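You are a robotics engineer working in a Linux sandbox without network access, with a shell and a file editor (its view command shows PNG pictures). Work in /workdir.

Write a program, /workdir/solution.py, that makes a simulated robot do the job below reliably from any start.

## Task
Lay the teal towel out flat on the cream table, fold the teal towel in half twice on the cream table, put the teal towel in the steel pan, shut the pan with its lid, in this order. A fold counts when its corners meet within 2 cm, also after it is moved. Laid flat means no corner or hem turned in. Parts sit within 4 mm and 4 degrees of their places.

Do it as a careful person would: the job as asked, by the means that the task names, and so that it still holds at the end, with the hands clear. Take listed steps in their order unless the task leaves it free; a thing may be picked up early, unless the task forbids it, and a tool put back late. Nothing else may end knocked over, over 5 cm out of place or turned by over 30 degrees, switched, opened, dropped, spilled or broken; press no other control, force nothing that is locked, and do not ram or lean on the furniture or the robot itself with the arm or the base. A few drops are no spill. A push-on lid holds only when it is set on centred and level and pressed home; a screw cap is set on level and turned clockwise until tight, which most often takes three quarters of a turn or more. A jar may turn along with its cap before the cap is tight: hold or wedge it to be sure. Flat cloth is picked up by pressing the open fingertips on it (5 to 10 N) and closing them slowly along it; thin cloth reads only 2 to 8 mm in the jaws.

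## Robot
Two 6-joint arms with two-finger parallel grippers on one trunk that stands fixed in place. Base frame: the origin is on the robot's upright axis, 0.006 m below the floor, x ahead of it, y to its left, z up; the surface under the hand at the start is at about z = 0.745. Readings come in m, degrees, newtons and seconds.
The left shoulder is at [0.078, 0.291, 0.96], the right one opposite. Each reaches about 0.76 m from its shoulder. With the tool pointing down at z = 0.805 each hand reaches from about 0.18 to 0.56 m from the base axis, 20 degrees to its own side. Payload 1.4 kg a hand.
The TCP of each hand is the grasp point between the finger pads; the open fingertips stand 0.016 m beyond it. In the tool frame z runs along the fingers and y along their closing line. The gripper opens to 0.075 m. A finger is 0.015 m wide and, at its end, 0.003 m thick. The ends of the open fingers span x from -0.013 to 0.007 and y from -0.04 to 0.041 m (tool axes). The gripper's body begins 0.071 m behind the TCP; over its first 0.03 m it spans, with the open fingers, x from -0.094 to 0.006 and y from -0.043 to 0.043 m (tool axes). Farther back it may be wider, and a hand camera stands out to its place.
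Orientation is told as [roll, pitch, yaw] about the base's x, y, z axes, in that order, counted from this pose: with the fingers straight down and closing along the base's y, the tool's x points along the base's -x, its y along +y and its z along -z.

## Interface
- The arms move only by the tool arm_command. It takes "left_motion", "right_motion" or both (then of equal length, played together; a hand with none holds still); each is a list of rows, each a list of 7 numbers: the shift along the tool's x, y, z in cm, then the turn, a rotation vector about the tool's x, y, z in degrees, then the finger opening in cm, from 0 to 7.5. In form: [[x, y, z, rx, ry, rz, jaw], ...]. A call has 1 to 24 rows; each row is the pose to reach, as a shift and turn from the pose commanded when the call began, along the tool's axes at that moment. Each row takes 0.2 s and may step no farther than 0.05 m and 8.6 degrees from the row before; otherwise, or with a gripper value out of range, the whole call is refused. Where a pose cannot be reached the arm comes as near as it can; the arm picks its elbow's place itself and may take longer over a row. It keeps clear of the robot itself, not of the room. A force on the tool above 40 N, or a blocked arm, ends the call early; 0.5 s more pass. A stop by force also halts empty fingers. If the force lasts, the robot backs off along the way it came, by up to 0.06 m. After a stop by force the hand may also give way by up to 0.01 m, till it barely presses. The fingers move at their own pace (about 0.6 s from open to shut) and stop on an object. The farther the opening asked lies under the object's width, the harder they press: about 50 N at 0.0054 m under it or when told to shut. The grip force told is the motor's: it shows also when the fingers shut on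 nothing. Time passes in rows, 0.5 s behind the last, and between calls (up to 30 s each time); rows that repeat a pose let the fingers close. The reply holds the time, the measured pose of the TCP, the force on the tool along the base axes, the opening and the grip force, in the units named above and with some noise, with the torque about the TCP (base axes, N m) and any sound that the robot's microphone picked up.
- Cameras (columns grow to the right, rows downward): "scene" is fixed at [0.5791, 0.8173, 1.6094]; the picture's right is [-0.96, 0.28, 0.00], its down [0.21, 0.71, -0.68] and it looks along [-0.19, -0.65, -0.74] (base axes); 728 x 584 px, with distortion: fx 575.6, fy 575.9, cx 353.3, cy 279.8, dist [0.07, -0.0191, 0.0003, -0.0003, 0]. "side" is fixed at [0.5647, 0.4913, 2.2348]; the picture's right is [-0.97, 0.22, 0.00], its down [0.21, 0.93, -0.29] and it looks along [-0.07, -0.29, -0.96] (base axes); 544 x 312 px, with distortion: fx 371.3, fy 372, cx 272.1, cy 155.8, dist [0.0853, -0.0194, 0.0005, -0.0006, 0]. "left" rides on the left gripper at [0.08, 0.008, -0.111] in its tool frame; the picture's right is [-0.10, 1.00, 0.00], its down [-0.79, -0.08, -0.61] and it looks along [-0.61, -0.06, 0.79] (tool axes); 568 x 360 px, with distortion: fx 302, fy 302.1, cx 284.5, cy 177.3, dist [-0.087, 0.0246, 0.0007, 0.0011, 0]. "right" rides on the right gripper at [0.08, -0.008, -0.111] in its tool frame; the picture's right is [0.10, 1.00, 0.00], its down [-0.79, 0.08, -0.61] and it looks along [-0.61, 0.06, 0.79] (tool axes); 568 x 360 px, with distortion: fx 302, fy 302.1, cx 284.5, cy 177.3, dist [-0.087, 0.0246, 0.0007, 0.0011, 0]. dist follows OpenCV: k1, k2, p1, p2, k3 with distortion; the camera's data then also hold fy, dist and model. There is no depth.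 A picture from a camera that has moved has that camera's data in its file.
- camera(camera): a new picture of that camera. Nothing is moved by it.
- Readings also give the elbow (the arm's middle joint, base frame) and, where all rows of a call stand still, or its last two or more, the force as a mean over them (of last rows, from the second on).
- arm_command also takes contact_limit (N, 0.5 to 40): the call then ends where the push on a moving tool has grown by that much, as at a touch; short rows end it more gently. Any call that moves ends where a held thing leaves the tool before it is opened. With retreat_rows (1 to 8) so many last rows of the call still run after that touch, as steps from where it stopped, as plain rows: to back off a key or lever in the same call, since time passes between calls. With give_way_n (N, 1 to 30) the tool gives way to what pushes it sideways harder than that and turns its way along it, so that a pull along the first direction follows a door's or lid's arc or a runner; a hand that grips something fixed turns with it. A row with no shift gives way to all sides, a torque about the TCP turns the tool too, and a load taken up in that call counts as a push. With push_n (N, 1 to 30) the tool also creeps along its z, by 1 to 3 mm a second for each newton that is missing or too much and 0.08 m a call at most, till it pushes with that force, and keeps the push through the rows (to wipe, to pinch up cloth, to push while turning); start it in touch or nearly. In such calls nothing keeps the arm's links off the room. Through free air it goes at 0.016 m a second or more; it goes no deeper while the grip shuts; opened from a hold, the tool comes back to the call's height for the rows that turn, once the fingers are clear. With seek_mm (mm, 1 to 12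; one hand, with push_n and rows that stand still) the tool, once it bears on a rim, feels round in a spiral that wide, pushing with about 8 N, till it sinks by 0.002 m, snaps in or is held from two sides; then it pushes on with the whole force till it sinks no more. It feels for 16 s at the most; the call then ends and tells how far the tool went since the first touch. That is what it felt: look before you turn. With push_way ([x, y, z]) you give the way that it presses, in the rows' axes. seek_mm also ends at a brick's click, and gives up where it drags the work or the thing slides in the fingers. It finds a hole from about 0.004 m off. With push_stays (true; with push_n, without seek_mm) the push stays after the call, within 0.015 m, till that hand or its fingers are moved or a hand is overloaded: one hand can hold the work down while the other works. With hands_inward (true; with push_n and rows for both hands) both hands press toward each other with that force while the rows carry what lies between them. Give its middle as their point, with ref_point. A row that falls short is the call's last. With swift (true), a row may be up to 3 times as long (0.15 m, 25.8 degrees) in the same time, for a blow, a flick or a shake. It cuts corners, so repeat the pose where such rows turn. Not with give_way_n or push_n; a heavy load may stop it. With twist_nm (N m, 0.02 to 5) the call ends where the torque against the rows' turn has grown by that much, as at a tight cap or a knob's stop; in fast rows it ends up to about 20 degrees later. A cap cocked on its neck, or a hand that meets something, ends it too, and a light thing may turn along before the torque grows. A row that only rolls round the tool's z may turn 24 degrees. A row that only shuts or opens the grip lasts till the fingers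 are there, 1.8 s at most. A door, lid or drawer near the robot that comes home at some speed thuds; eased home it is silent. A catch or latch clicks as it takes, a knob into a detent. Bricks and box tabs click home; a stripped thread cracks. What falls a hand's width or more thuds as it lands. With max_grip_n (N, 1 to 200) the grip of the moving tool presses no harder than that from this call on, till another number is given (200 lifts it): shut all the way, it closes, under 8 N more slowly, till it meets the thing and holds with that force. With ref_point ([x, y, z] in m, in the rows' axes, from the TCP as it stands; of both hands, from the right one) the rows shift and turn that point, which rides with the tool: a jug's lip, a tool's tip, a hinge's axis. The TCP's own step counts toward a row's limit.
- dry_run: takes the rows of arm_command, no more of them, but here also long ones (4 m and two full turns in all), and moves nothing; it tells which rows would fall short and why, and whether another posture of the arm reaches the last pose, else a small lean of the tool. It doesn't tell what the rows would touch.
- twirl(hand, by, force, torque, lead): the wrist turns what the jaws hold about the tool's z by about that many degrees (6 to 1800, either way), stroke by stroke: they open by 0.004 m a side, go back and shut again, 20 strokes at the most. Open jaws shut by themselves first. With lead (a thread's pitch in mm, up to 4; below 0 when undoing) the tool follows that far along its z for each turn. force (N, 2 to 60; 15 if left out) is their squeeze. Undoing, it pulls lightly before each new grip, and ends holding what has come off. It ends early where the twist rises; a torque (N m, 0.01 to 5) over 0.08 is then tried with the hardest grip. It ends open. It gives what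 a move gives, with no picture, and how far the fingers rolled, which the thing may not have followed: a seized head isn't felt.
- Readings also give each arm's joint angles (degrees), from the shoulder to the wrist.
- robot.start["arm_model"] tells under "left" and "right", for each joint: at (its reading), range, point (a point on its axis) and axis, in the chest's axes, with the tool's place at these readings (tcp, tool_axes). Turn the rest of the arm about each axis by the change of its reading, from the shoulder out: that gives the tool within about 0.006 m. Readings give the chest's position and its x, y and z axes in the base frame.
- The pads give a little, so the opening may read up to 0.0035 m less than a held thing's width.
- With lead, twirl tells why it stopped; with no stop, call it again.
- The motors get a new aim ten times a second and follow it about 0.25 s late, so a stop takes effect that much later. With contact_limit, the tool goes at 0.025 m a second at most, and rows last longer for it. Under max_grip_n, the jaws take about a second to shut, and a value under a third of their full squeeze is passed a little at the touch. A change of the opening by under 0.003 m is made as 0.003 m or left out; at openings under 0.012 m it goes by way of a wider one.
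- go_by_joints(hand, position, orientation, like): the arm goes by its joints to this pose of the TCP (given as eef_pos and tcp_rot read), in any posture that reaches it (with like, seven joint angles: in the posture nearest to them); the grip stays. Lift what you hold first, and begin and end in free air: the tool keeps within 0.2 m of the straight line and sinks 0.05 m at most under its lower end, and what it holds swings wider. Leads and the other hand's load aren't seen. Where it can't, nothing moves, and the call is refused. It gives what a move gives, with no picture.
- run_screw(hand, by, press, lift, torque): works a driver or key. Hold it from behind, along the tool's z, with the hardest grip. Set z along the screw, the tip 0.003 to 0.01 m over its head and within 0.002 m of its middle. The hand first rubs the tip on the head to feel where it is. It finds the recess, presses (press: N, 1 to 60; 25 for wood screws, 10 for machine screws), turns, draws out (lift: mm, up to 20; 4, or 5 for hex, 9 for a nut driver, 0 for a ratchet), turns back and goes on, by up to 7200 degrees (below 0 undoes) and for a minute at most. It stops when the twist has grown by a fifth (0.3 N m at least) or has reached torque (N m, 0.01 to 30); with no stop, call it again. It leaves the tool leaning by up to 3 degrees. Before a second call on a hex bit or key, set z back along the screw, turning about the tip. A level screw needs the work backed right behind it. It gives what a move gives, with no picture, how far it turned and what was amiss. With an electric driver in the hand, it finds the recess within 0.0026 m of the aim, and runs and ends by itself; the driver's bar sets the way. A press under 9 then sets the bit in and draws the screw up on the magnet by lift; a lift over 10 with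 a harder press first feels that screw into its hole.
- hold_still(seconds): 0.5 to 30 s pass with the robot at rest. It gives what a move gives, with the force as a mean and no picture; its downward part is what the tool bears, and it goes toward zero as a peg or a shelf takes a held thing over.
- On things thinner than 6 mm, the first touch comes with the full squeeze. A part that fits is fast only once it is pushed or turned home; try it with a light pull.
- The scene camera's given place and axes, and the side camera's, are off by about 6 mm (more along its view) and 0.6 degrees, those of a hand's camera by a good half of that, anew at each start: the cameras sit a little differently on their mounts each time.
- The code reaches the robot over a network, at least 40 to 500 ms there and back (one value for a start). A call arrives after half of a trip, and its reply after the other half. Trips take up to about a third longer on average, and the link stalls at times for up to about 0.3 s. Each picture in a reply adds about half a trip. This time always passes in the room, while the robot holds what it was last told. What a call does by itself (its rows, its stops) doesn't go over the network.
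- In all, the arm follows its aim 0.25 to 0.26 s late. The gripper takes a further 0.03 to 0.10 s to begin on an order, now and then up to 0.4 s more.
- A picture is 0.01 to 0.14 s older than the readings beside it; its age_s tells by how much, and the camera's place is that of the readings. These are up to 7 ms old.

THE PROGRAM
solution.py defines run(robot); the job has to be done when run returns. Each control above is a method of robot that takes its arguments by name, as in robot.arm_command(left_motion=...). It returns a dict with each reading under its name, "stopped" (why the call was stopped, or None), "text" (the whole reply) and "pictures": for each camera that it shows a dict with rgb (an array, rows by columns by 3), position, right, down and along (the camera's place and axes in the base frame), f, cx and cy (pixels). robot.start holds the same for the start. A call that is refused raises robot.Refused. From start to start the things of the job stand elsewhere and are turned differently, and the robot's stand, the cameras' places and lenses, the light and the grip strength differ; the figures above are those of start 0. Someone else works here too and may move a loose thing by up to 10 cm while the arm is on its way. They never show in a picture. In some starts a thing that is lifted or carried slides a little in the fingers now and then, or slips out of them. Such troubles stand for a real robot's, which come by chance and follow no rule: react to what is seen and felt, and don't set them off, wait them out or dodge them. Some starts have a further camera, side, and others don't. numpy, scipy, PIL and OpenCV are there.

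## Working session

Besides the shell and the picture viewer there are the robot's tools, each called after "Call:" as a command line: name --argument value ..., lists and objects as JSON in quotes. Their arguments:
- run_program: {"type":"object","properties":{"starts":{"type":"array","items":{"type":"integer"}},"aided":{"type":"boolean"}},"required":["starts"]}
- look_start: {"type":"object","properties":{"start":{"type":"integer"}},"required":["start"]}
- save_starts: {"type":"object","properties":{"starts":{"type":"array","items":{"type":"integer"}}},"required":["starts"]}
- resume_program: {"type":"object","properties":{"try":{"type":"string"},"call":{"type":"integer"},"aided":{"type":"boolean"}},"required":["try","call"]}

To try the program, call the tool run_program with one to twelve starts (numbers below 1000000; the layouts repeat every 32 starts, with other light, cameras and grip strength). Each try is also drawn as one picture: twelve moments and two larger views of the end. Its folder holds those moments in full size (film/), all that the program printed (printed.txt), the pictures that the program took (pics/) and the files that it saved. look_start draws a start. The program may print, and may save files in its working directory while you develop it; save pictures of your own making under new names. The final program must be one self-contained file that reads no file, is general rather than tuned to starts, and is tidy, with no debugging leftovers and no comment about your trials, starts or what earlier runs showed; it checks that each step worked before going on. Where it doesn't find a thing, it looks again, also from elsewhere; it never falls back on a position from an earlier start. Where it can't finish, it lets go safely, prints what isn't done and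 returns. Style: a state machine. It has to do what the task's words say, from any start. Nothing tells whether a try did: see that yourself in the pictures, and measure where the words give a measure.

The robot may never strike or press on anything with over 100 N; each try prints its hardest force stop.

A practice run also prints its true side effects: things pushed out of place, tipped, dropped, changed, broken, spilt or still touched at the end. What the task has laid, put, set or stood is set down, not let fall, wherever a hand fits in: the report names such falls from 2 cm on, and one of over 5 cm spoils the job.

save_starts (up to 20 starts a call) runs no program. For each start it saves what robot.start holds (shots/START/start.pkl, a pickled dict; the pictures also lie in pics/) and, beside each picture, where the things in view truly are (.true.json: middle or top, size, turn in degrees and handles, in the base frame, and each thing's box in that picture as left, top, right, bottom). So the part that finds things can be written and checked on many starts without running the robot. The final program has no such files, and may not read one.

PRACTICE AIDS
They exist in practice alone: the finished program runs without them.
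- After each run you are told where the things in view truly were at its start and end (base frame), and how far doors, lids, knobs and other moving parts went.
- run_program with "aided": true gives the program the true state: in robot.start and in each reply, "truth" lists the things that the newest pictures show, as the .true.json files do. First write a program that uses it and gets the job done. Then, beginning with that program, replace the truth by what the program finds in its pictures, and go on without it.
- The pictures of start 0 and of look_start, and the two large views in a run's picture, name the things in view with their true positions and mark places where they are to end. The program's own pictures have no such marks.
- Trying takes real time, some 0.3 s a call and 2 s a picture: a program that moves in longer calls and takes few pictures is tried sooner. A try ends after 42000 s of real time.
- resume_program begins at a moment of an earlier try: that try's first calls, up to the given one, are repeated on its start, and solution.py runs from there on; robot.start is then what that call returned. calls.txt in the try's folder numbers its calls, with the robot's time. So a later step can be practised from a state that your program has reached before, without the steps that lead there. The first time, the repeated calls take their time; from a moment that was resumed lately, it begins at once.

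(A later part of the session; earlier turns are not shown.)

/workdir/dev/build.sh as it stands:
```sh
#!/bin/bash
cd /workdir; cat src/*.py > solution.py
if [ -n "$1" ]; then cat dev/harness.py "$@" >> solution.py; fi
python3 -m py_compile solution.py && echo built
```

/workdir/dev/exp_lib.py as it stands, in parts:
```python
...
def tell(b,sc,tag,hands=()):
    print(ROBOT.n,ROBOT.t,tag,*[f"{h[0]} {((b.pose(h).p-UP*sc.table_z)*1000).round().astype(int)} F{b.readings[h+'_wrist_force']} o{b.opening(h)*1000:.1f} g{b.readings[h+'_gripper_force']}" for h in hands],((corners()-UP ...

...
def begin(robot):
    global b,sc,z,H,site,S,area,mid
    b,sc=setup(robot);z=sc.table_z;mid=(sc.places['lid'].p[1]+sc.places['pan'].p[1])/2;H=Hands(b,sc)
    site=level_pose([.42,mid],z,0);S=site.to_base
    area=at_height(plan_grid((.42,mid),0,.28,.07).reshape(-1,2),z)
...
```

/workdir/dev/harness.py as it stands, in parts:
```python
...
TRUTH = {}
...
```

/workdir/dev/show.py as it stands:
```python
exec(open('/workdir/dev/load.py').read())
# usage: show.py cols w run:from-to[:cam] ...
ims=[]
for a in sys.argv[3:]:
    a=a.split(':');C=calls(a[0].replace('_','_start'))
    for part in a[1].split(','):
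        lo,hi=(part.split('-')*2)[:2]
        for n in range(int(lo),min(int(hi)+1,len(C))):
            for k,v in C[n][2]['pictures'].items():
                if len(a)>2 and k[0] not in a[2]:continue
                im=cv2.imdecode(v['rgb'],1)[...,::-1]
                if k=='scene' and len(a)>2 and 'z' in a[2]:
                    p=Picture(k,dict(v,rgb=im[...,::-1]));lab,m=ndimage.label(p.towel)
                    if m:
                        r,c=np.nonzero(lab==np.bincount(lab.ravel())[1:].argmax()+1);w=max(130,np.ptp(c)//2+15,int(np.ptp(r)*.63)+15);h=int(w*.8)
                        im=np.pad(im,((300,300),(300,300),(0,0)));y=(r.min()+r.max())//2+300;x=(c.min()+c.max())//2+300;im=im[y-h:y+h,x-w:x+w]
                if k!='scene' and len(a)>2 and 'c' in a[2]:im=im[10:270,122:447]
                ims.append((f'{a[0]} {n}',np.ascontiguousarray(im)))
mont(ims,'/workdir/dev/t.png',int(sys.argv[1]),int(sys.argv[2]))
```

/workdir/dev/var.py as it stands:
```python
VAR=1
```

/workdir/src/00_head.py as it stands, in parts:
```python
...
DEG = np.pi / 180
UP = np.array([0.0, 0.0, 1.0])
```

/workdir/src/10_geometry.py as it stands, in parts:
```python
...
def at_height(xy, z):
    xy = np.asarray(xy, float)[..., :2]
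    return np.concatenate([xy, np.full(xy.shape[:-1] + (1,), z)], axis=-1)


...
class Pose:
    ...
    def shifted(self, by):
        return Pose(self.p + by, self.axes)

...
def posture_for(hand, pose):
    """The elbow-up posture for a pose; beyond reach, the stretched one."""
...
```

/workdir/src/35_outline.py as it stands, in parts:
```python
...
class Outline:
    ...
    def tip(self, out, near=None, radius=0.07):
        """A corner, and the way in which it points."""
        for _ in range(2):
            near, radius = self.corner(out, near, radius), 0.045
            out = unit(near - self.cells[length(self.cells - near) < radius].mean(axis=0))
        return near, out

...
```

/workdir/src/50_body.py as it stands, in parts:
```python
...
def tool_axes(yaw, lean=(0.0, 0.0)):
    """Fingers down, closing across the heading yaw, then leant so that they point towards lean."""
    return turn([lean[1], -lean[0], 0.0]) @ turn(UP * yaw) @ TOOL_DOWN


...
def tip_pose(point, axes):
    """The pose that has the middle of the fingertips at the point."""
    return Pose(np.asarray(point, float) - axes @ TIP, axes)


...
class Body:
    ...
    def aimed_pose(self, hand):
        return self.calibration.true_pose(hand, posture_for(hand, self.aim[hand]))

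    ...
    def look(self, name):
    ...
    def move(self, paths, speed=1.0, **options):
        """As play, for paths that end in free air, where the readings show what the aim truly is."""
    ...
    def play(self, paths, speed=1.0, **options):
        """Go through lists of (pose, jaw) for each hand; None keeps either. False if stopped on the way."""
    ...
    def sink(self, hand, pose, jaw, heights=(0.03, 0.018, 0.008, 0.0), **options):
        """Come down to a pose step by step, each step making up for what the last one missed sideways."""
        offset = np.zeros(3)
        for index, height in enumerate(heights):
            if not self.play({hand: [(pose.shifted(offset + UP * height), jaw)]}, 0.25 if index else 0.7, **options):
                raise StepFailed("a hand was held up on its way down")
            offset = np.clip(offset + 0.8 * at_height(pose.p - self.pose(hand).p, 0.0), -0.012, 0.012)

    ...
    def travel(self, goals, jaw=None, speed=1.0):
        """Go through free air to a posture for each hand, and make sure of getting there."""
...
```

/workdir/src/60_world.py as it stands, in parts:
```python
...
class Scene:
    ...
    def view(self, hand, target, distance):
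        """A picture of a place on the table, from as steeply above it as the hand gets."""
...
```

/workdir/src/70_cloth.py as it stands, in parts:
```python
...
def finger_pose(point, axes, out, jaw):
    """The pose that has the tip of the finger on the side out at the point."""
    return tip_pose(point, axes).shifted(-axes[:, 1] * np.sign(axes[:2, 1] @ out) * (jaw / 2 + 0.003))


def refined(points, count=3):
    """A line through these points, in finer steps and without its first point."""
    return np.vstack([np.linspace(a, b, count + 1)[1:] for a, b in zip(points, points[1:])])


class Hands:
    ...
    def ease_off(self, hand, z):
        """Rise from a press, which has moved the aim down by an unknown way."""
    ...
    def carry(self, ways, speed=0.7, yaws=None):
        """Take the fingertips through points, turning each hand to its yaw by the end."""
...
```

View /workdir/dev/t.png

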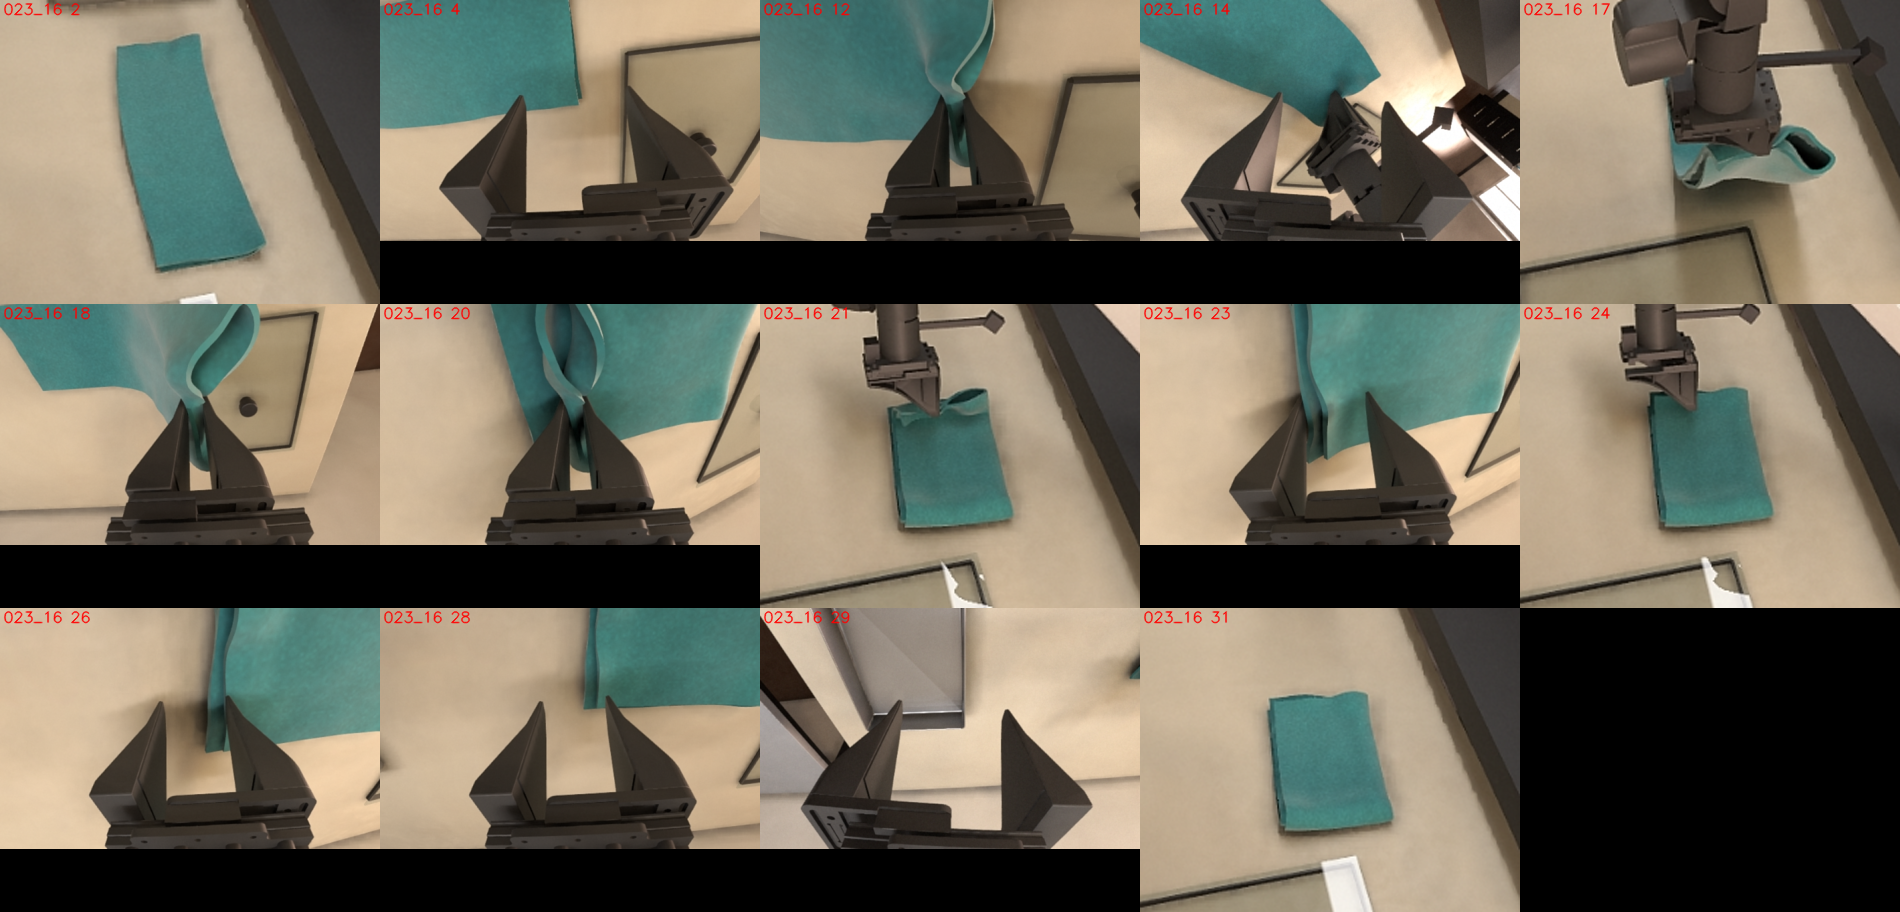

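```bash
cd /workdir; for r in 015 016 017 018 019; do echo "== $r"; awk '/^@logged/{p=1} p' runs/${r}_start16/solution.py | cut -c1-330; cut -c1-200 runs/${r}_start16/log.txt | grep -v "^ *[~^]" | head -42; done
```

```text
== 015
@logged
def run(robot):
    begin(robot);h='left';out=np.array([0,1.]);e=np.array([.38,.255])
    for tilt,steps in ((50,[(-.012,.04),(.028,.04),(.028,0)]),(30,[(-.012,.055),(.018,.035),(.025,0)]),(10,[(-.012,.06),(.018,0)]),(10,[(-.012,.05),(.038,0)]),(10,[(-.008,.04),(-.008,0)]),(0,[(-.015,.06),(.015,0)])):
        p=H.hover(h,tip_pose(at_height(e,z),tool_axes(0)));c=Outline([p],z+.005,e,.15).cells;c=c[c[:,1]>c[:,1].max()-.04];x=(c[:,0].max()-.055);e=np.array([x,c[abs(c[:,0]-x)<.01,1].max()]);print(tilt,steps,e)
        g=edge_grip(h,e,out,0,tilt,steps);H.ease_off(h,.06,0);b.look(h);b.look('scene');tell(b,sc,'up',[h])
        b.move({h:[(g.shifted(np.array([.39-e[0],.26-e[1],.008])),0)]},.4);H.let_go([h],{h:np.array([0,.06*tilt/50,.1])},.05);tell(b,sc,'back',[h])
50 [(-0.012, 0.04), (0.028, 0.04), (0.028, 0)] [0.393 0.257]
8 316.4 pressed l [391 269  27] F[-1.7, 1.0, 4.2] o39.7 g0.0 [[447, 260, 3], [454, -180, 2], [447, -185, 7], [430, 255, 10]] 0.5
   finger z [ 0.687  2.087 -0.906]
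13 324.0 up l [400 237  71] F[0.8, -0.2, -1.8] o3.2 g45.7 [[447, 238, 55], [454, -180, 2], [447, -185, 7], [431, 232, 68]] 0.48
16 329.9 back l [387 288 121] F[3.7, -0.8, -1.0] o50.4 g0.1 [[456, 263, 3], [454, -180, 2], [447, -185, 7], [426, 257, 11]] 0.51
30 [(-0.012, 0.055), (0.018, 0.035), (0.025, 0)] [0.398 0.261]
23 336.7 pressed l [399 256  27] F[-1.3, 1.1, 5.2] o54.9 g0.1 [[456, 263, 3], [454, -180, 2], [447, -185, 7], [426, 257, 11]] 0.51
   finger z [ 3.514  0.954 -1.935]
27 343.5 up l [406 238  73] F[-0.4, 0.1, -1.2] o4.2 g44.3 [[456, 247, 55], [454, -180, 2], [447, -185, 7], [428, 236, 73]] 0.48
30 348.9 back l [387 266 118] F[-1.0, -0.5, -1.2] o50.2 g0.1 [[441, 260, 3], [454, -180, 2], [447, -185, 7], [422, 256, 13]] 0.5
10 [(-0.012, 0.06), (0.018, 0)] [0.393 0.251]
37 354.7 pressed l [393 235  19] F[-1.5, 0.8, 5.6] o60.0 g0.1 [[441, 260, 3], [454, -180, 2], [447, -185, 7], [422, 256, 13]] 0.5
   finger z [ 2.942  1.644 -2.31 ]
41 360.1 up l [393 226  71] F[-2.2, 1.3, -1.1] o7.2 g36.8 [[437, 228, 55], [459, -162, 2], [455, -164, 8], [418, 226, 71]] 0.46
44 364.6 back l [384 250 117] F[1.3, 0.4, -0.7] o50.2 g0.1 [[445, 284, 6], [461, -157, 2], [457, -159, 8], [428, 284, 12]] 0.5
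10 [(-0.012, 0.05), (0.038, 0)] [0.394 0.283]
51 370.0 pressed l [394 274  18] F[0.7, -0.8, 4.4] o49.7 g0.1 [[445, 284, 6], [461, -157, 2], [457, -159, 8], [428, 283, 14]] 0.5
   finger z [ 3.015  3.51  -2.205]
55 374.8 up l [394 255  76] F[-0.6, -0.7, -1.2] o5.4 g39.7 [[439, 262, 64], [463, -149, 2], [459, -150, 8], [424, 254, 79]] 0.47
58 379.6 back l [385 231 119] F[2.0, -0.4, -1.3] o50.4 g0.0 [[450, 290, 6], [463, -149, 2], [459, -150, 8], [434, 290, 10]] 0.5
10 [(-0.008, 0.04), (-0.008, 0)] [0.391 0.289]
65 385.3 pressed l [390 279  18] F[-1.2, -0.4, 7.0] o40.0 g0.1 [[450, 290, 7], [463, -149, 2], [459, -150, 8], [434, 289, 14]] 0.5
   finger z [ 2.267  1.451 -2.236]
69 390.1 up l [389 280  72] F[1.3, -0.5, -2.1] o5.3 g45.0 [[441, 281, 63], [469, -124, 2], [465, -125, 8], [429, 282, 72]] 0.47
72 404.3 back l [385 276 117] F[1.5, -0.1, -1.3] o50.2 g0.0 [[452, 313, 4], [469, -124, 2], [465, -125, 8], [431, 312, 16]] 0.51
0 [(-0.015, 0.06), (0.015, 0)] [0.4   0.311]
79 410.1 pressed l [400 294  24] F[-0.4, -0.5, 7.9] o60.6 g0.0 [[452, 313, 4], [469, -124, 2], [465, -125, 8], [431, 312, 16]] 0.51
   finger z [2.928 0.694 8.41 ]
83 415.0 up l [399 303  80] F[1.7, -0.1, -3.3] o2.9 g50.1 [[447, 310, 2], [473, -113, 2], [470, -111, 8], [424, 314, 65]] 0.49
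86 419.9 back l [385 245 114] F[-0.1, 0.3, -1.0] o49.9 g0.0 [[448, 311, 2], [473, -113, 2], [470, -111, 8], [434, 328, 14]] 0.51
real 237 cpu 1
== 016
@logged
def run(robot):
    begin(robot);Q=quad();out=np.array([-1.,0]);yaws={h:-SIDE[h]*np.pi/2 for h in HANDS};SC=[(-.012,.03),(.025,.03),(.025,0)]
    st={}
    for h in HANDS:
        s=int(SIDE[h]);e=Q[-1,s]-[-.002,s*.022];edge_grip(h,e,out,yaws[h],20,SC);H.ease_off(h,.015,0);b.look(h);tell(b,sc,'up',[h])
        a=b.tip(h)[:2];f=Q[1,s]-[0,s*.022];st[h]=[(a,.02,20),(a+[.02,0],.09,10),([a[0]+.01,f[1]],.15,0)]
    fold(HANDS,out,yaws,st);[b.look(h) for h in HANDS+('scene',)];tell(b,sc,'high',HANDS)
    for h,k in zip(HANDS,(3,2)):
        f=corners()[k,:2]-[.025,SIDE[h]*.022];st[h]=[st[h][-1],(f-[.07,0],.09,-10),(f-[.025,0],.045,-20),(f,.012,-30)]
    fold(HANDS,out,yaws,st);[b.look(h) for h in HANDS];tell(b,sc,'down',HANDS)
    release(HANDS,-out);[b.look(h) for h in HANDS]
    sc.clear_view(area);Q=quad();tell(b,sc,'laid')
    h='left';out=np.array([0,1.]);e=corners()[0,:2]-[.045,0];edge_grip(h,e,out,0,35,SC);H.ease_off(h,.015,0);b.look(h);tell(b,sc,'up',[h])
    a=b.tip(h)[:2];st={h:[(a,.02,35),(a,.11,20),(a+[0,.07],.22,0)]};fold([h],out,{h:0},st);b.look(h);b.look('scene');tell(b,sc,'high',[h])
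    f=corners()[1,:2]-[.045,-.025];st[h]=[st[h][-1],(f+[0,.12],.14,-10),(f+[0,.04],.06,-20),(f,.02,-25)]
    fold([h],out,{h:0},st);b.look(h);tell(b,sc,'down',[h]);release([h],-out);b.look(h)
    sc.clear_view(area);Q=quad();tell(b,sc,'laid')
7 270.6 pressed l [297 237  21] F[-2.2, 0.3, 9.4] o29.8 g0.0 [[290, 258, 1], [272, -174, 8], [561, -196, 3], [578, 251, 3]] 0.98
   finger z [ 8.91  -0.307 -0.242]
10 277.1 up l [334 239  32] F[0.9, -2.5, -2.9] o0.0 g14.2 [[329, 264, 3], [272, -174, 8], [561, -196, 3], [578, 251, 3]] 0.96
15 284.2 pressed r [ 286 -159   25] F[-2.6, -0.4, 8.8] o29.9 g0.1 [[329, 264, 3], [275, -174, 1], [561, -196, 3], [578, 251, 3]] 0.96
   finger z [8.312 2.55  3.966]
18 290.7 up r [ 325 -157   35] F[-0.1, -0.1, -1.4] o0.0 g38.7 [[308, 263, 3], [289, -175, 8], [561, -196, 3], [578, 251, 3]] 0.97
22 293.1 high l [352 236 170] F[-3.9, 2.0, -1.7] o0.0 g14.1 r [ 343 -174  167] F[1.5, 1.9, -1.8] o0.0 g38.7 [[308, 263, 3], [289, -175, 8], [561, -196, 3], [578, 251, 3]] 0.97
not free left [4, 5, 6, 7, 8]
not free right [4, 5, 6, 7, 8]
25 298.0 down l [513 238  12] F[-6.6, -3.1, 25.0] o0.0 g14.0 r [ 504 -182   12] F[-8.0, 1.5, 26.0] o0.0 g38.3 [[298, 263, 4], [287, -175, 8], [565, -195, 3], [589, 247, 4]] 0.99
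   STOP 26 stopped in row 9 (left hand): the force on the tool passed its limit at 47 N (the readings are from after the stop); the commanded pose is now the measured one
31 306.3 laid [[312, 269, 4], [292, -174, 8], [580, -197, 3], [605, 246, 4]] 1.0
36 312.6 pressed l [263 278  29] F[-0.3, 0.2, 1.4] o30.0 g0.1 [[312, 269, 4], [292, -174, 8], [580, -197, 3], [605, 246, 4]] 1.0
   finger z [-1.09   2.825  5.816]
42 318.1 up l [258 277  58] F[1.0, 0.9, -1.6] o0.0 g38.8 [[312, 269, 4], [292, -174, 8], [580, -197, 3], [605, 246, 4]] 1.0
not free left [0]
45 320.9 high l [258 337 239] F[-0.5, -1.2, -2.2] o0.0 g38.8 [[312, 269, 4], [292, -174, 8], [580, -197, 3], [605, 246, 4]] 1.0
not free left [4, 5, 6, 7, 8]
48 327.7 down l [235 -83  19] F[-0.3, 1.6, 0.9] o0.0 g38.8 [[312, 269, 4], [292, -174, 8], [580, -197, 3], [605, 246, 4]] 1.0
52 334.0 laid [[312, 269, 4], [292, -174, 8], [580, -197, 3], [605, 246, 4]] 1.0
real 96 cpu 1
== 017
@logged
def run(robot):
    begin(robot);h='left'
    for e,out,tilt,push in (((.32,.255),(0,1),50,6),((.36,.255),(0,1),35,6),((.40,.255),(0,1),20,6),((.44,.255),(0,1),35,12),((.29,.2),(-1,0),20,6),((.3,.12),(-1,0),35,6),((.3,.16),(-1,0),12,6)):
        e=np.array(e);out=np.array(out,float);yaw=0 if out[1] else -np.pi/2
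        p=H.hover(h,tip_pose(at_height(e,z),tool_axes(yaw)));c=Outline([p],z+.003,e,.15).cells;c=c[abs((c-e)@leftward(out))<.008];e=e+out*((c-e)@out).max();print(tilt,push,e)
        g=edge_grip(h,e,out,yaw,tilt,[(-.025,.06),(.022,.03),(.025,0)],push,False);H.ease_off(h,.04,0);b.look(h);tell(b,sc,'up',[h])
        b.move({h:[(g.shifted(UP*.006),0)]},.4);release([h],out,back=.03)
50 6 [0.32  0.255]
7 270.5 pressed l [320 271  35] F[-1.8, 0.4, 5.6] o59.7 g0.1 [[284, 258, 4], [272, -174, 8], [561, -196, 3], [578, 251, 3]] 0.98
   finger z [ 3.078  0.387 -0.486]
   STOP 8 stopped in row 10 (left hand): the force on the tool passed its limit at 40 N (the readings are from after the stop); the commanded pose is now the measured one
11 278.0 up l [328 253  54] F[1.2, 1.1, -1.4] o0.0 g25.2 [[288, 259, 4], [272, -174, 8], [561, -196, 3], [578, 251, 3]] 0.98
35 6 [0.36  0.253]
19 289.4 pressed l [359 260  30] F[-0.5, 0.4, 4.0] o59.6 g0.0 [[288, 258, 4], [272, -174, 8], [561, -196, 3], [578, 251, 3]] 0.98
   finger z [ 2.205  0.015 -1.605]
22 295.9 up l [360 229  55] F[1.4, -0.5, -1.7] o3.7 g50.4 [[315, 258, 18], [272, -174, 8], [564, -194, 3], [561, 254, 3]] 0.95
20 6 [0.4   0.253]
30 306.5 pressed l [399 252  24] F[-0.9, -0.2, 3.2] o60.0 g0.0 [[287, 260, 5], [272, -174, 8], [564, -194, 3], [570, 254, 4]] 0.97
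   finger z [ 1.794 -0.427 -2.065]
33 313.0 up l [403 230  55] F[0.5, 0.2, -0.6] o4.2 g50.0 [[296, 268, 3], [272, -174, 8], [567, -189, 3], [554, 259, 3]] 0.94
35 12 [0.44  0.263]
41 324.0 pressed l [438 269  30] F[-2.5, 1.6, 6.5] o59.7 g0.2 [[283, 268, 8], [273, -174, 8], [567, -186, 3], [564, 262, 4]] 0.98
   finger z [ 0.968 -0.79  -2.201]
   STOP 42 stopped in row 10 (left hand): the force on the tool passed its limit at 40 N (the readings are from after the stop); the commanded pose is now the measured one
45 331.2 up l [450 260  43] F[1.4, 0.1, -0.2] o0.0 g31.6 [[283, 269, 6], [273, -174, 8], [567, -186, 3], [565, 261, 4]] 0.97
20 6 [0.282 0.2  ]
53 343.2 pressed l [284 203  25] F[-3.5, -0.3, 11.2] o59.6 g0.0 [[285, 269, 7], [273, -174, 8], [567, -186, 3], [560, 262, 3]] 0.97
   finger z [ 1.835 -0.09  -1.516]
   STOP 54 stopped in row 10 (left hand): the force on the tool passed its limit at 40 N (the readings are from after the stop); the commanded pose is now the measured one
57 354.4 up l [298 208  66] F[-0.4, -0.4, -2.7] o2.5 g41.7 [[287, 266, 35], [271, -171, 8], [567, -186, 3], [562, 262, 3]] 0.96
35 6 [0.28 0.12]
65 365.0 pressed l [274 122  31] F[-4.8, 0.1, 11.3] o59.7 g0.0 [[282, 258, 3], [271, -171, 8], [567, -186, 3], [562, 262, 3]] 0.98
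   finger z [ 0.897 -1.006 -1.084]
68 371.7 up l [303 122  59] F[-0.5, 0.5, -1.2] o0.0 g17.7 [[281, 259, 4], [271, -170, 8], [567, -186, 3], [562, 262, 3]] 0.97
12 6 [0.29 0.16]
76 381.9 pressed l [293 162  21] F[-1.2, 1.4, 8.7] o60.4 g0.1 [[281, 259, 4], [271, -170, 8], [567, -186, 3], [562, 262, 3]] 0.97
   finger z [-0.453 -0.595 -1.641]
79 388.4 up l [327 155  59] F[-0.7, 1.1, -1.3] o2.5 g50.0 [[291, 216, 3], [271, -170, 8], [567, -186, 3], [563, 262, 3]] 0.94
real 164 cpu 1
== 018
@logged
def run(robot):
    begin(robot)
    h='left';out=np.array([0,1.]);e=corners()[0,:2]-[.05,0]
    if VAR==0:light_grip(h,e,out,0,35,[(-.015,.045),(.025,.045),(.025,0)])
    else:edge_grip(h,e,out,0,12,[(-.012,.055),(.016,0)],7);H.ease_off(h,.015,0)
    b.look(h);tell(b,sc,'up',[h])
    a=b.tip(h)[:2];st={h:[(a,.025,(35,12)[VAR]),(a,.11,15),(a+[-.03,.07],.2,0)]};fold([h],out,{h:0},st);b.look('scene');tell(b,sc,'high',[h])
    f=corners()[1,:2]-[.05,-.025];st[h]=[st[h][-1],(f+[0,.12],.13,-10),(f+[0,.04],.06,-20),(f,.02,-25)]
    fold([h],out,{h:0},st);b.look(h);tell(b,sc,'down',[h]);release([h],-out);b.look(h)
    sc.clear_view(area);Q=quad();tell(b,sc,'laid')
   finger z [ 1.395  2.064 -1.083]
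5 315.3 slid l [400 227  26] F[0.9, 1.2, 1.3] o44.9 g0.3 [[443, 248, 3], [454, -180, 2], [447, -185, 7], [431, 240, 11]] 0.49
   finger z [ 5.827  4.18  -1.331]
7 317.8 slid l [395 233  19] F[-1.1, -1.1, 4.0] o4.0 g50.1 [[428, 245, 3], [454, -180, 2], [447, -185, 7], [425, 226, 15]] 0.49
   finger z [ 1.319 -8.304  4.061]
10 318.9 up l [393 238  39] F[2.0, 0.5, -1.3] o3.6 g49.8 [[426, 246, 15], [454, -180, 2], [447, -185, 7], [424, 231, 34]] 0.49
12 321.9 high l [364 294 213] F[0.6, -0.4, -2.1] o2.7 g49.6 [[432, 381, 19], [445, -59, 2], [447, -41, 8], [394, 290, 209]] 0.45
not free left [5, 6, 7, 8]
14 327.4 down l [377  11  18] F[-6.0, 8.9, 22.8] o3.7 g50.0 [[527, 168, 8], [449, -60, 2], [452, -40, 8], [409, 9, 22]] 0.39
   STOP 15 stopped in row 8 (left hand): the force on the tool passed its limit at 49 N (the readings are from after the stop); the commanded pose is now the measured one
19 335.0 laid [[527, 172, 7], [456, -44, 2], [501, 56, 3], [454, 156, 19]] 0.37
real 64 cpu 1
== 019
@logged
def run(robot):
    begin(robot)
    h='left';out=np.array([0,1.]);e=corners()[0,:2]-[.05,0]
    if VAR==0:light_grip(h,e,out,0,35,[(-.015,.045),(.025,.045),(.025,0)])
    else:edge_grip(h,e,out,0,12,[(-.012,.055),(.016,0)],7);H.ease_off(h,.015,0)
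    b.look(h);tell(b,sc,'up',[h])
    a=b.tip(h)[:2];st={h:[(a,.025,(35,12)[VAR]),(a,.11,15),(a+[-.03,.07],.2,0)]};fold([h],out,{h:0},st);b.look('scene');tell(b,sc,'high',[h])
    f=corners()[1,:2]-[.05,-.025];st[h]=[st[h][-1],(f+[0,.12],.13,-10),(f+[0,.04],.06,-20),(f,.02,-25)]
    fold([h],out,{h:0},st);b.look(h);tell(b,sc,'down',[h]);release([h],-out);b.look(h)
    sc.clear_view(area);Q=quad();tell(b,sc,'laid')
6 314.1 pressed l [397 247  20] F[-1.0, 0.5, 4.0] o54.8 g0.0 [[447, 260, 3], [454, -180, 2], [447, -185, 7], [430, 255, 10]] 0.5
   finger z [ 3.164  1.706 -2.167]
9 323.6 up l [398 241  29] F[-2.9, -1.0, -0.1] o5.5 g46.6 [[431, 254, 24], [458, -173, 2], [453, -177, 8], [426, 239, 32]] 0.49
11 326.6 high l [368 306 211] F[0.1, -0.2, -0.7] o5.4 g45.8 [[404, 318, 208], [472, -2, 2], [467, -7, 8], [396, 303, 215]] 0.38
not free left [6, 7, 8]
13 331.9 down l [412  48  22] F[-3.5, 5.3, 21.2] o4.7 g42.0 [[446, 58, 35], [469, -9, 2], [463, -13, 7], [443, 45, 29]] 0.28
   STOP 14 stopped in row 8 (left hand): the force on the tool passed its limit at 47 N (the readings are from after the stop); the commanded pose is now the measured one
18 339.4 laid [[426, 213, 28], [466, 24, 2], [461, 20, 8], [413, 205, 32]] 0.28
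real 79 cpu 1
```

```bash
cd /workdir && cat > dev/exp_e.py <<'E'
def scoop(h,e,out,yaw,tilt,steps,push=6):
    axes=tool_axes(yaw,-tilt*DEG*out);P=lambda d,j:finger_pose(at_height(e-out*d,z),axes,out,j)
    g=P(*steps[0]);j=steps[0][1];b.travel({h:posture_for(h,g.shifted(UP*.06))},j);b.sink(h,g,j)
    opt=dict(push_n=push,push_way=(-g.axes[2]).tolist(),max_grip_n=40)
    b.play({h:[(None,j)]*4},**opt);b.look(h)
    for a,c in zip(steps,steps[1:]):
        s=b.aimed_pose(h);b.play({h:[(s.shifted(P(d,j).p-P(*a).p),j) for d,j in np.linspace(a,c,9)[1:]]},**opt);b.look(h);tell(b,sc,'step',[h])
    H.ease_off(h,P(*steps[-1]).p[2]+.025);b.look(h);tell(b,sc,'up',[h])
def go(h,yaw,out,steps,speed=.5,jaw=None):
    K=refined(np.array([np.r_[xy,hh,t] for xy,hh,t in steps]));b.move({h:[(tip_pose(at_height(k[:2],z+k[2]),tool_axes(yaw,-out*k[3]*DEG)),jaw) for k in K]},speed)
@logged
def run(robot):
    begin(robot);h='right';out=np.array([0,-1.]);e=np.array([.365,.04]);tilt,steps=VAR
    scoop(h,e,out,0,tilt,steps);a=b.tip(h)[:2];c=np.array(TRUTH['pan']['centre'][:2])
    go(h,0,out,[(a,.025,tilt),(a+out*.02,.12,tilt*.8),(a+out*.08,.24,15),(c-out*.16,.27,0)]);b.look('scene');tell(b,sc,'hang',[h])
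    go(h,0,out,[(c-out*.16,.27,0),(c-out*.06,.29,0),(c-out*.10,.20,0),(c-out*.04,.15,0),(c+out*.04,.08,10),(c+out*.08,.025,15)]);b.look('scene');b.look(h);tell(b,sc,'down',[h])
    b.move({h:[(b.aimed_pose(h).shifted(at_height(out*.015,0)),.045),(None,.045)]},.25);b.look(h);H.carry({h:[b.tip(h)+UP*.12]});b.look(h)
    sc.view(h,c,.3);tell(b,sc,'laid')
E
echo "VAR=40,[(-.012,.055),(.02,.05),(.026,0)]" > dev/var.py; dev/build.sh dev/state.py dev/exp_lib.py dev/var.py dev/exp_e.py
```

```text
built
```

Call:
resume_program --try "023_start16" --call 241 --aided true

```text
start 16: the program ran to its end; ended at 398 s after 27 calls; force stops 0; side effects: none; picture: runs/024_start16/film.png
truly, at the start (base frame, m): teal towel middle [0.424, -0.037, 0.768], its own corners [[0.522, -0.009, 0.749], [0.395, -0.115, 0.747], [0.477, -0.102, 0.764], [0.356, 0.097, 0.748]], 25% lying open; cream table top [0.504, -0.022, 0.745], turned -89.0 degrees; steel pan top [0.384, -0.343, 0.749], turned 87.0 degrees; steel pan middle [0.384, -0.343, 0.775], turned 87.0 degrees; clear pan lid middle [0.496, 0.428, 0.765], turned -89.0 degrees
truly, at the end (base frame, m): teal towel middle [0.32, -0.437, 0.767], its own corners [[0.388, -0.547, 0.775], [0.419, -0.399, 0.762], [0.392, -0.534, 0.752], [0.392, -0.55, 0.765]], 24% lying open; cream table top [0.504, -0.022, 0.745], turned -89.0 degrees; steel pan top [0.342, -0.44, 0.749], turned 87.0 degrees; steel pan middle [0.342, -0.44, 0.775], turned 87.0 degrees; clear pan lid middle [0.496, 0.428, 0.765], turned -89.0 degrees
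```

```bash
cd /workdir && echo "VAR=22,[(-.010,.06),(.018,0)]" > dev/var.py; dev/build.sh dev/state.py dev/exp_lib.py dev/var.py dev/exp_e.py
```

```text
built
```

Call:
resume_program --try "023_start16" --call 241 --aided true

```text
start 16: the program ran to its end; ended at 395 s after 24 calls; force stops 0; side effects: none; picture: runs/025_start16/film.png
truly, at the start (base frame, m): teal towel middle [0.424, -0.037, 0.768], its own corners [[0.522, -0.009, 0.749], [0.395, -0.115, 0.747], [0.477, -0.102, 0.764], [0.356, 0.097, 0.748]], 25% lying open; cream table top [0.504, -0.022, 0.745], turned -89.0 degrees; steel pan top [0.384, -0.343, 0.749], turned 87.0 degrees; steel pan middle [0.384, -0.343, 0.775], turned 87.0 degrees; clear pan lid middle [0.496, 0.428, 0.765], turned -89.0 degrees
truly, at the end (base frame, m): teal towel middle [0.322, -0.438, 0.765], its own corners [[0.389, -0.55, 0.768], [0.424, -0.39, 0.764], [0.395, -0.538, 0.751], [0.392, -0.552, 0.76]], 25% lying open; cream table top [0.504, -0.022, 0.745], turned -89.0 degrees; steel pan top [0.341, -0.443, 0.749], turned 88.0 degrees; steel pan middle [0.341, -0.443, 0.775], turned 88.0 degrees; clear pan lid middle [0.496, 0.428, 0.765], turned -89.0 degrees
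```

```bash
cd /workdir && cat runs/024*/log.txt runs/025*/log.txt | cut -c1-200; python3 dev/show.py 5 380 024_16:1-99:lrsz 025_16:1-99:lrsz
```

```text
10 375.1 step r [368  61  31] F[-0.7, -6.3, 6.6] o51.8 g0.0 [[411, 46, 24], [417, 49, 2], [423, 47, 8], [417, 33, 15]] 0.27
12 377.3 step r [366  70  23] F[-0.5, -0.4, 6.7] o7.9 g36.3 [[410, 60, 38], [407, 60, 3], [417, 60, 11], [413, 61, 19]] 0.25
15 379.7 up r [367  69  32] F[0.7, 1.3, -2.9] o7.7 g40.1 [[410, 58, 44], [406, 57, 6], [417, 57, 18], [413, 58, 26]] 0.25
17 385.1 hang r [ 342 -264  283] F[-1.6, 1.5, -1.4] o6.3 g45.1 [[380, -261, 297], [429, -241, 89], [390, -269, 269], [388, -266, 292]] 0.1
21 391.8 down r [ 339 -519   45] F[-3.1, 3.8, 0.4] o6.3 g45.5 [[382, -519, 60], [420, -388, 17], [392, -523, 29], [391, -522, 53]] 0.24
27 398.0 laid [[388, -547, 30], [419, -399, 17], [392, -534, 7], [392, -550, 20]] 0.24
real 92 cpu 1
10 374.8 step r [369  66  28] F[-2.3, -2.1, 9.3] o8.0 g36.5 [[418, 61, 44], [412, 50, 4], [423, 53, 19], [423, 53, 33]] 0.25
12 376.4 up r [373  66  39] F[-2.6, -3.0, 1.3] o7.8 g39.3 [[421, 60, 53], [417, 48, 10], [429, 52, 24], [427, 53, 45]] 0.24
14 381.8 hang r [ 344 -265  274] F[5.4, 1.1, 1.5] o6.2 g45.3 [[388, -261, 287], [439, -243, 79], [399, -271, 256], [394, -267, 281]] 0.1
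18 388.7 down r [ 337 -520   42] F[-1.4, 2.4, 0.9] o6.2 g45.4 [[386, -518, 55], [425, -378, 20], [396, -524, 21], [392, -525, 47]] 0.24
24 394.8 laid [[389, -550, 23], [424, -390, 19], [395, -538, 6], [392, -552, 15]] 0.25
real 80 cpu 1
```

View /workdir/dev/t.png

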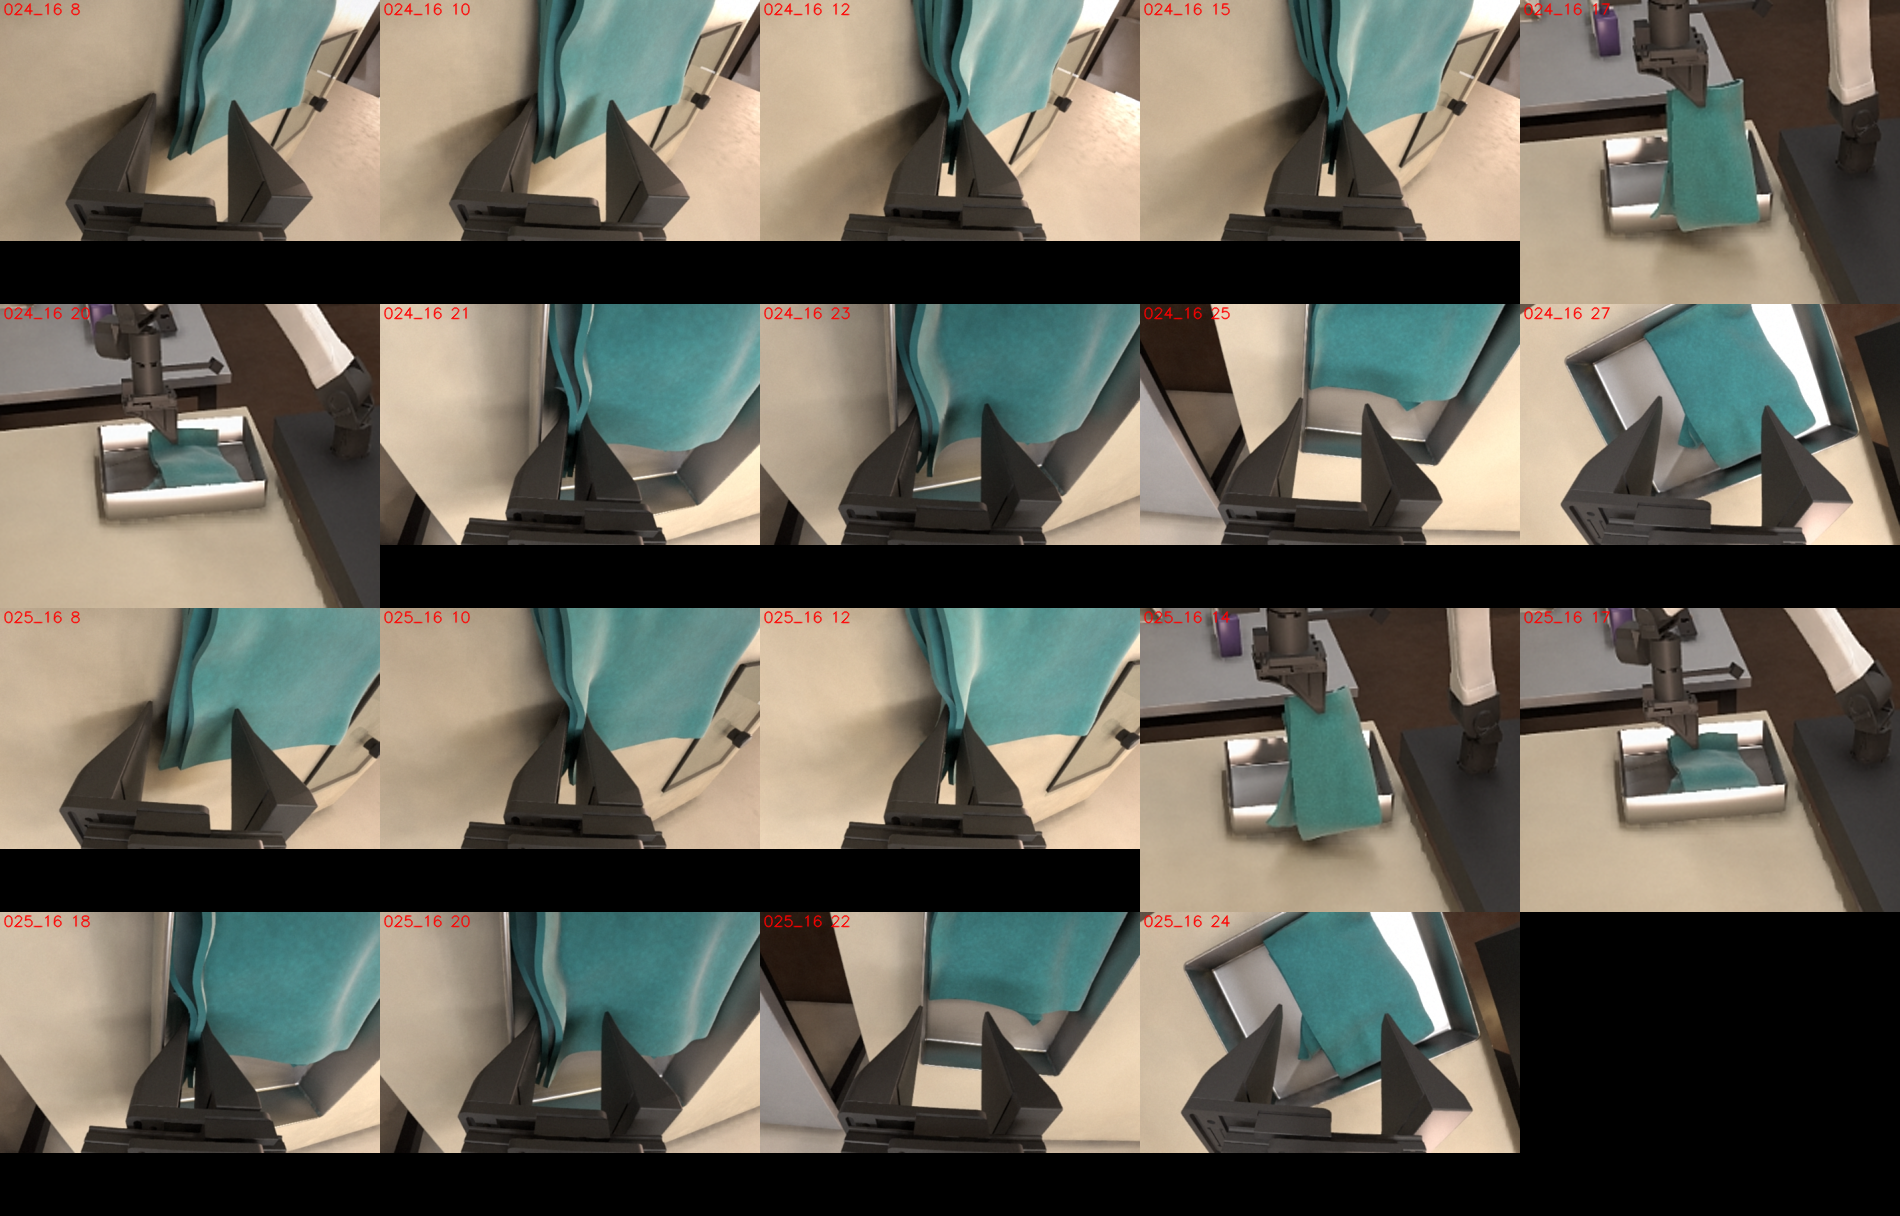

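```bash
cd /workdir && sed -i 's/e=np.array(\[.365,.04\])/e=np.array([.37,.048])/; s/(c+out\*.08,.025,15)/(c+out*.07,.025,10)/' dev/exp_e.py; echo "VAR=45,[(-.018,.055),(.01,.055),(.04,.045),(.04,0)]" > dev/var.py; dev/build.sh dev/state.py dev/exp_lib.py dev/var.py dev/exp_e.py
```

```text
built
```

Call:
resume_program --try "023_start16" --call 241 --aided true

```text
start 16: the program ran to its end; ended at 401 s after 30 calls; force stops 0; side effects: none; picture: runs/026_start16/film.png
truly, at the start (base frame, m): teal towel middle [0.424, -0.037, 0.768], its own corners [[0.522, -0.009, 0.749], [0.395, -0.115, 0.747], [0.477, -0.102, 0.764], [0.356, 0.097, 0.748]], 25% lying open; cream table top [0.504, -0.022, 0.745], turned -89.0 degrees; steel pan top [0.384, -0.343, 0.749], turned 87.0 degrees; steel pan middle [0.384, -0.343, 0.775], turned 87.0 degrees; clear pan lid middle [0.496, 0.428, 0.765], turned -89.0 degrees
truly, at the end (base frame, m): teal towel middle [0.318, -0.456, 0.767], its own corners [[0.367, -0.523, 0.829], [0.377, -0.542, 0.785], [0.381, -0.542, 0.802], [0.373, -0.548, 0.82]], 23% lying open; cream table top [0.504, -0.022, 0.745], turned -89.0 degrees; steel pan top [0.342, -0.434, 0.749], turned 88.0 degrees; steel pan middle [0.342, -0.434, 0.775], turned 88.0 degrees; clear pan lid middle [0.496, 0.428, 0.765], turned -89.0 degrees
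```

```bash
cd /workdir && echo "VAR=15,[(-.014,.075),(.04,0)]" > dev/var.py; dev/build.sh dev/state.py dev/exp_lib.py dev/var.py dev/exp_e.py
```

```text
built
```

Call:
resume_program --try "023_start16" --call 241 --aided true

```text
start 16: the program ran to its end; ended at 396 s after 25 calls; force stops 0; side effects: none; picture: runs/027_start16/film.png
truly, at the start (base frame, m): teal towel middle [0.424, -0.037, 0.768], its own corners [[0.522, -0.009, 0.749], [0.395, -0.115, 0.747], [0.477, -0.102, 0.764], [0.356, 0.097, 0.748]], 25% lying open; cream table top [0.504, -0.022, 0.745], turned -89.0 degrees; steel pan top [0.384, -0.343, 0.749], turned 87.0 degrees; steel pan middle [0.384, -0.343, 0.775], turned 87.0 degrees; clear pan lid middle [0.496, 0.428, 0.765], turned -89.0 degrees
truly, at the end (base frame, m): teal towel middle [0.319, -0.448, 0.766], its own corners [[0.389, -0.535, 0.8], [0.366, -0.542, 0.767], [0.391, -0.535, 0.752], [0.383, -0.543, 0.774]], 24% lying open; cream table top [0.504, -0.022, 0.745], turned -89.0 degrees; steel pan top [0.342, -0.434, 0.749], turned 88.0 degrees; steel pan middle [0.342, -0.434, 0.775], turned 88.0 degrees; clear pan lid middle [0.496, 0.428, 0.765], turned -89.0 degrees
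```

```bash
cd /workdir && cat runs/026*/log.txt runs/027*/log.txt | cut -c1-200; python3 dev/show.py 7 270 026_16:9-21:lrc 026_16:29-31:lrc 027_16:8-21:lrc 027_16:24-26:lrc
```

```text
10 375.0 step r [373  60  32] F[-0.9, -5.6, 5.5] o54.7 g0.2 [[411, 46, 24], [416, 49, 2], [422, 47, 8], [417, 31, 19]] 0.27
12 377.8 step r [377  87  30] F[-0.3, -6.7, 6.0] o44.7 g0.0 [[414, 56, 47], [418, 70, 2], [424, 65, 10], [424, 52, 31]] 0.26
14 380.0 step r [377  93  21] F[2.6, -0.1, 4.7] o13.1 g36.8 [[413, 63, 49], [418, 92, 4], [422, 82, 14], [424, 60, 42]] 0.25
17 381.9 up r [378  93  31] F[2.6, 1.2, -2.5] o12.8 g35.5 [[414, 66, 59], [417, 90, 9], [422, 81, 20], [422, 58, 55]] 0.25
20 388.7 hang r [ 341 -260  287] F[2.2, 0.8, 1.0] o12.1 g31.7 [[373, -254, 323], [375, -273, 269], [381, -272, 282], [378, -263, 328]] 0.08
24 395.3 down r [ 338 -512   50] F[-3.7, 3.4, 1.2] o12.1 g32.2 [[375, -511, 86], [377, -522, 30], [383, -523, 42], [380, -520, 90]] 0.21
30 401.2 laid [[367, -523, 84], [377, -542, 40], [381, -542, 57], [373, -548, 75]] 0.23
real 125 cpu 1
10 374.8 step r [371  92  25] F[-3.6, -4.4, 8.1] o12.6 g25.8 [[416, 75, 58], [398, 66, 3], [418, 83, 12], [416, 74, 15]] 0.22
12 376.4 up r [376  93  36] F[-0.4, -1.8, 1.7] o10.1 g36.8 [[421, 77, 69], [398, 67, 14], [423, 83, 23], [422, 77, 25]] 0.23
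15 383.0 hang r [ 340 -266  275] F[5.1, 2.8, 2.8] o9.9 g36.0 [[379, -261, 311], [358, -293, 257], [381, -274, 267], [379, -280, 269]] 0.08
19 389.7 down r [ 338 -507   45] F[-4.2, 4.4, 1.0] o9.9 g36.4 [[383, -507, 80], [358, -534, 26], [384, -515, 35], [382, -521, 37]] 0.21
25 395.6 laid [[389, -535, 55], [366, -542, 22], [391, -535, 7], [383, -543, 29]] 0.24
real 106 cpu 1
```

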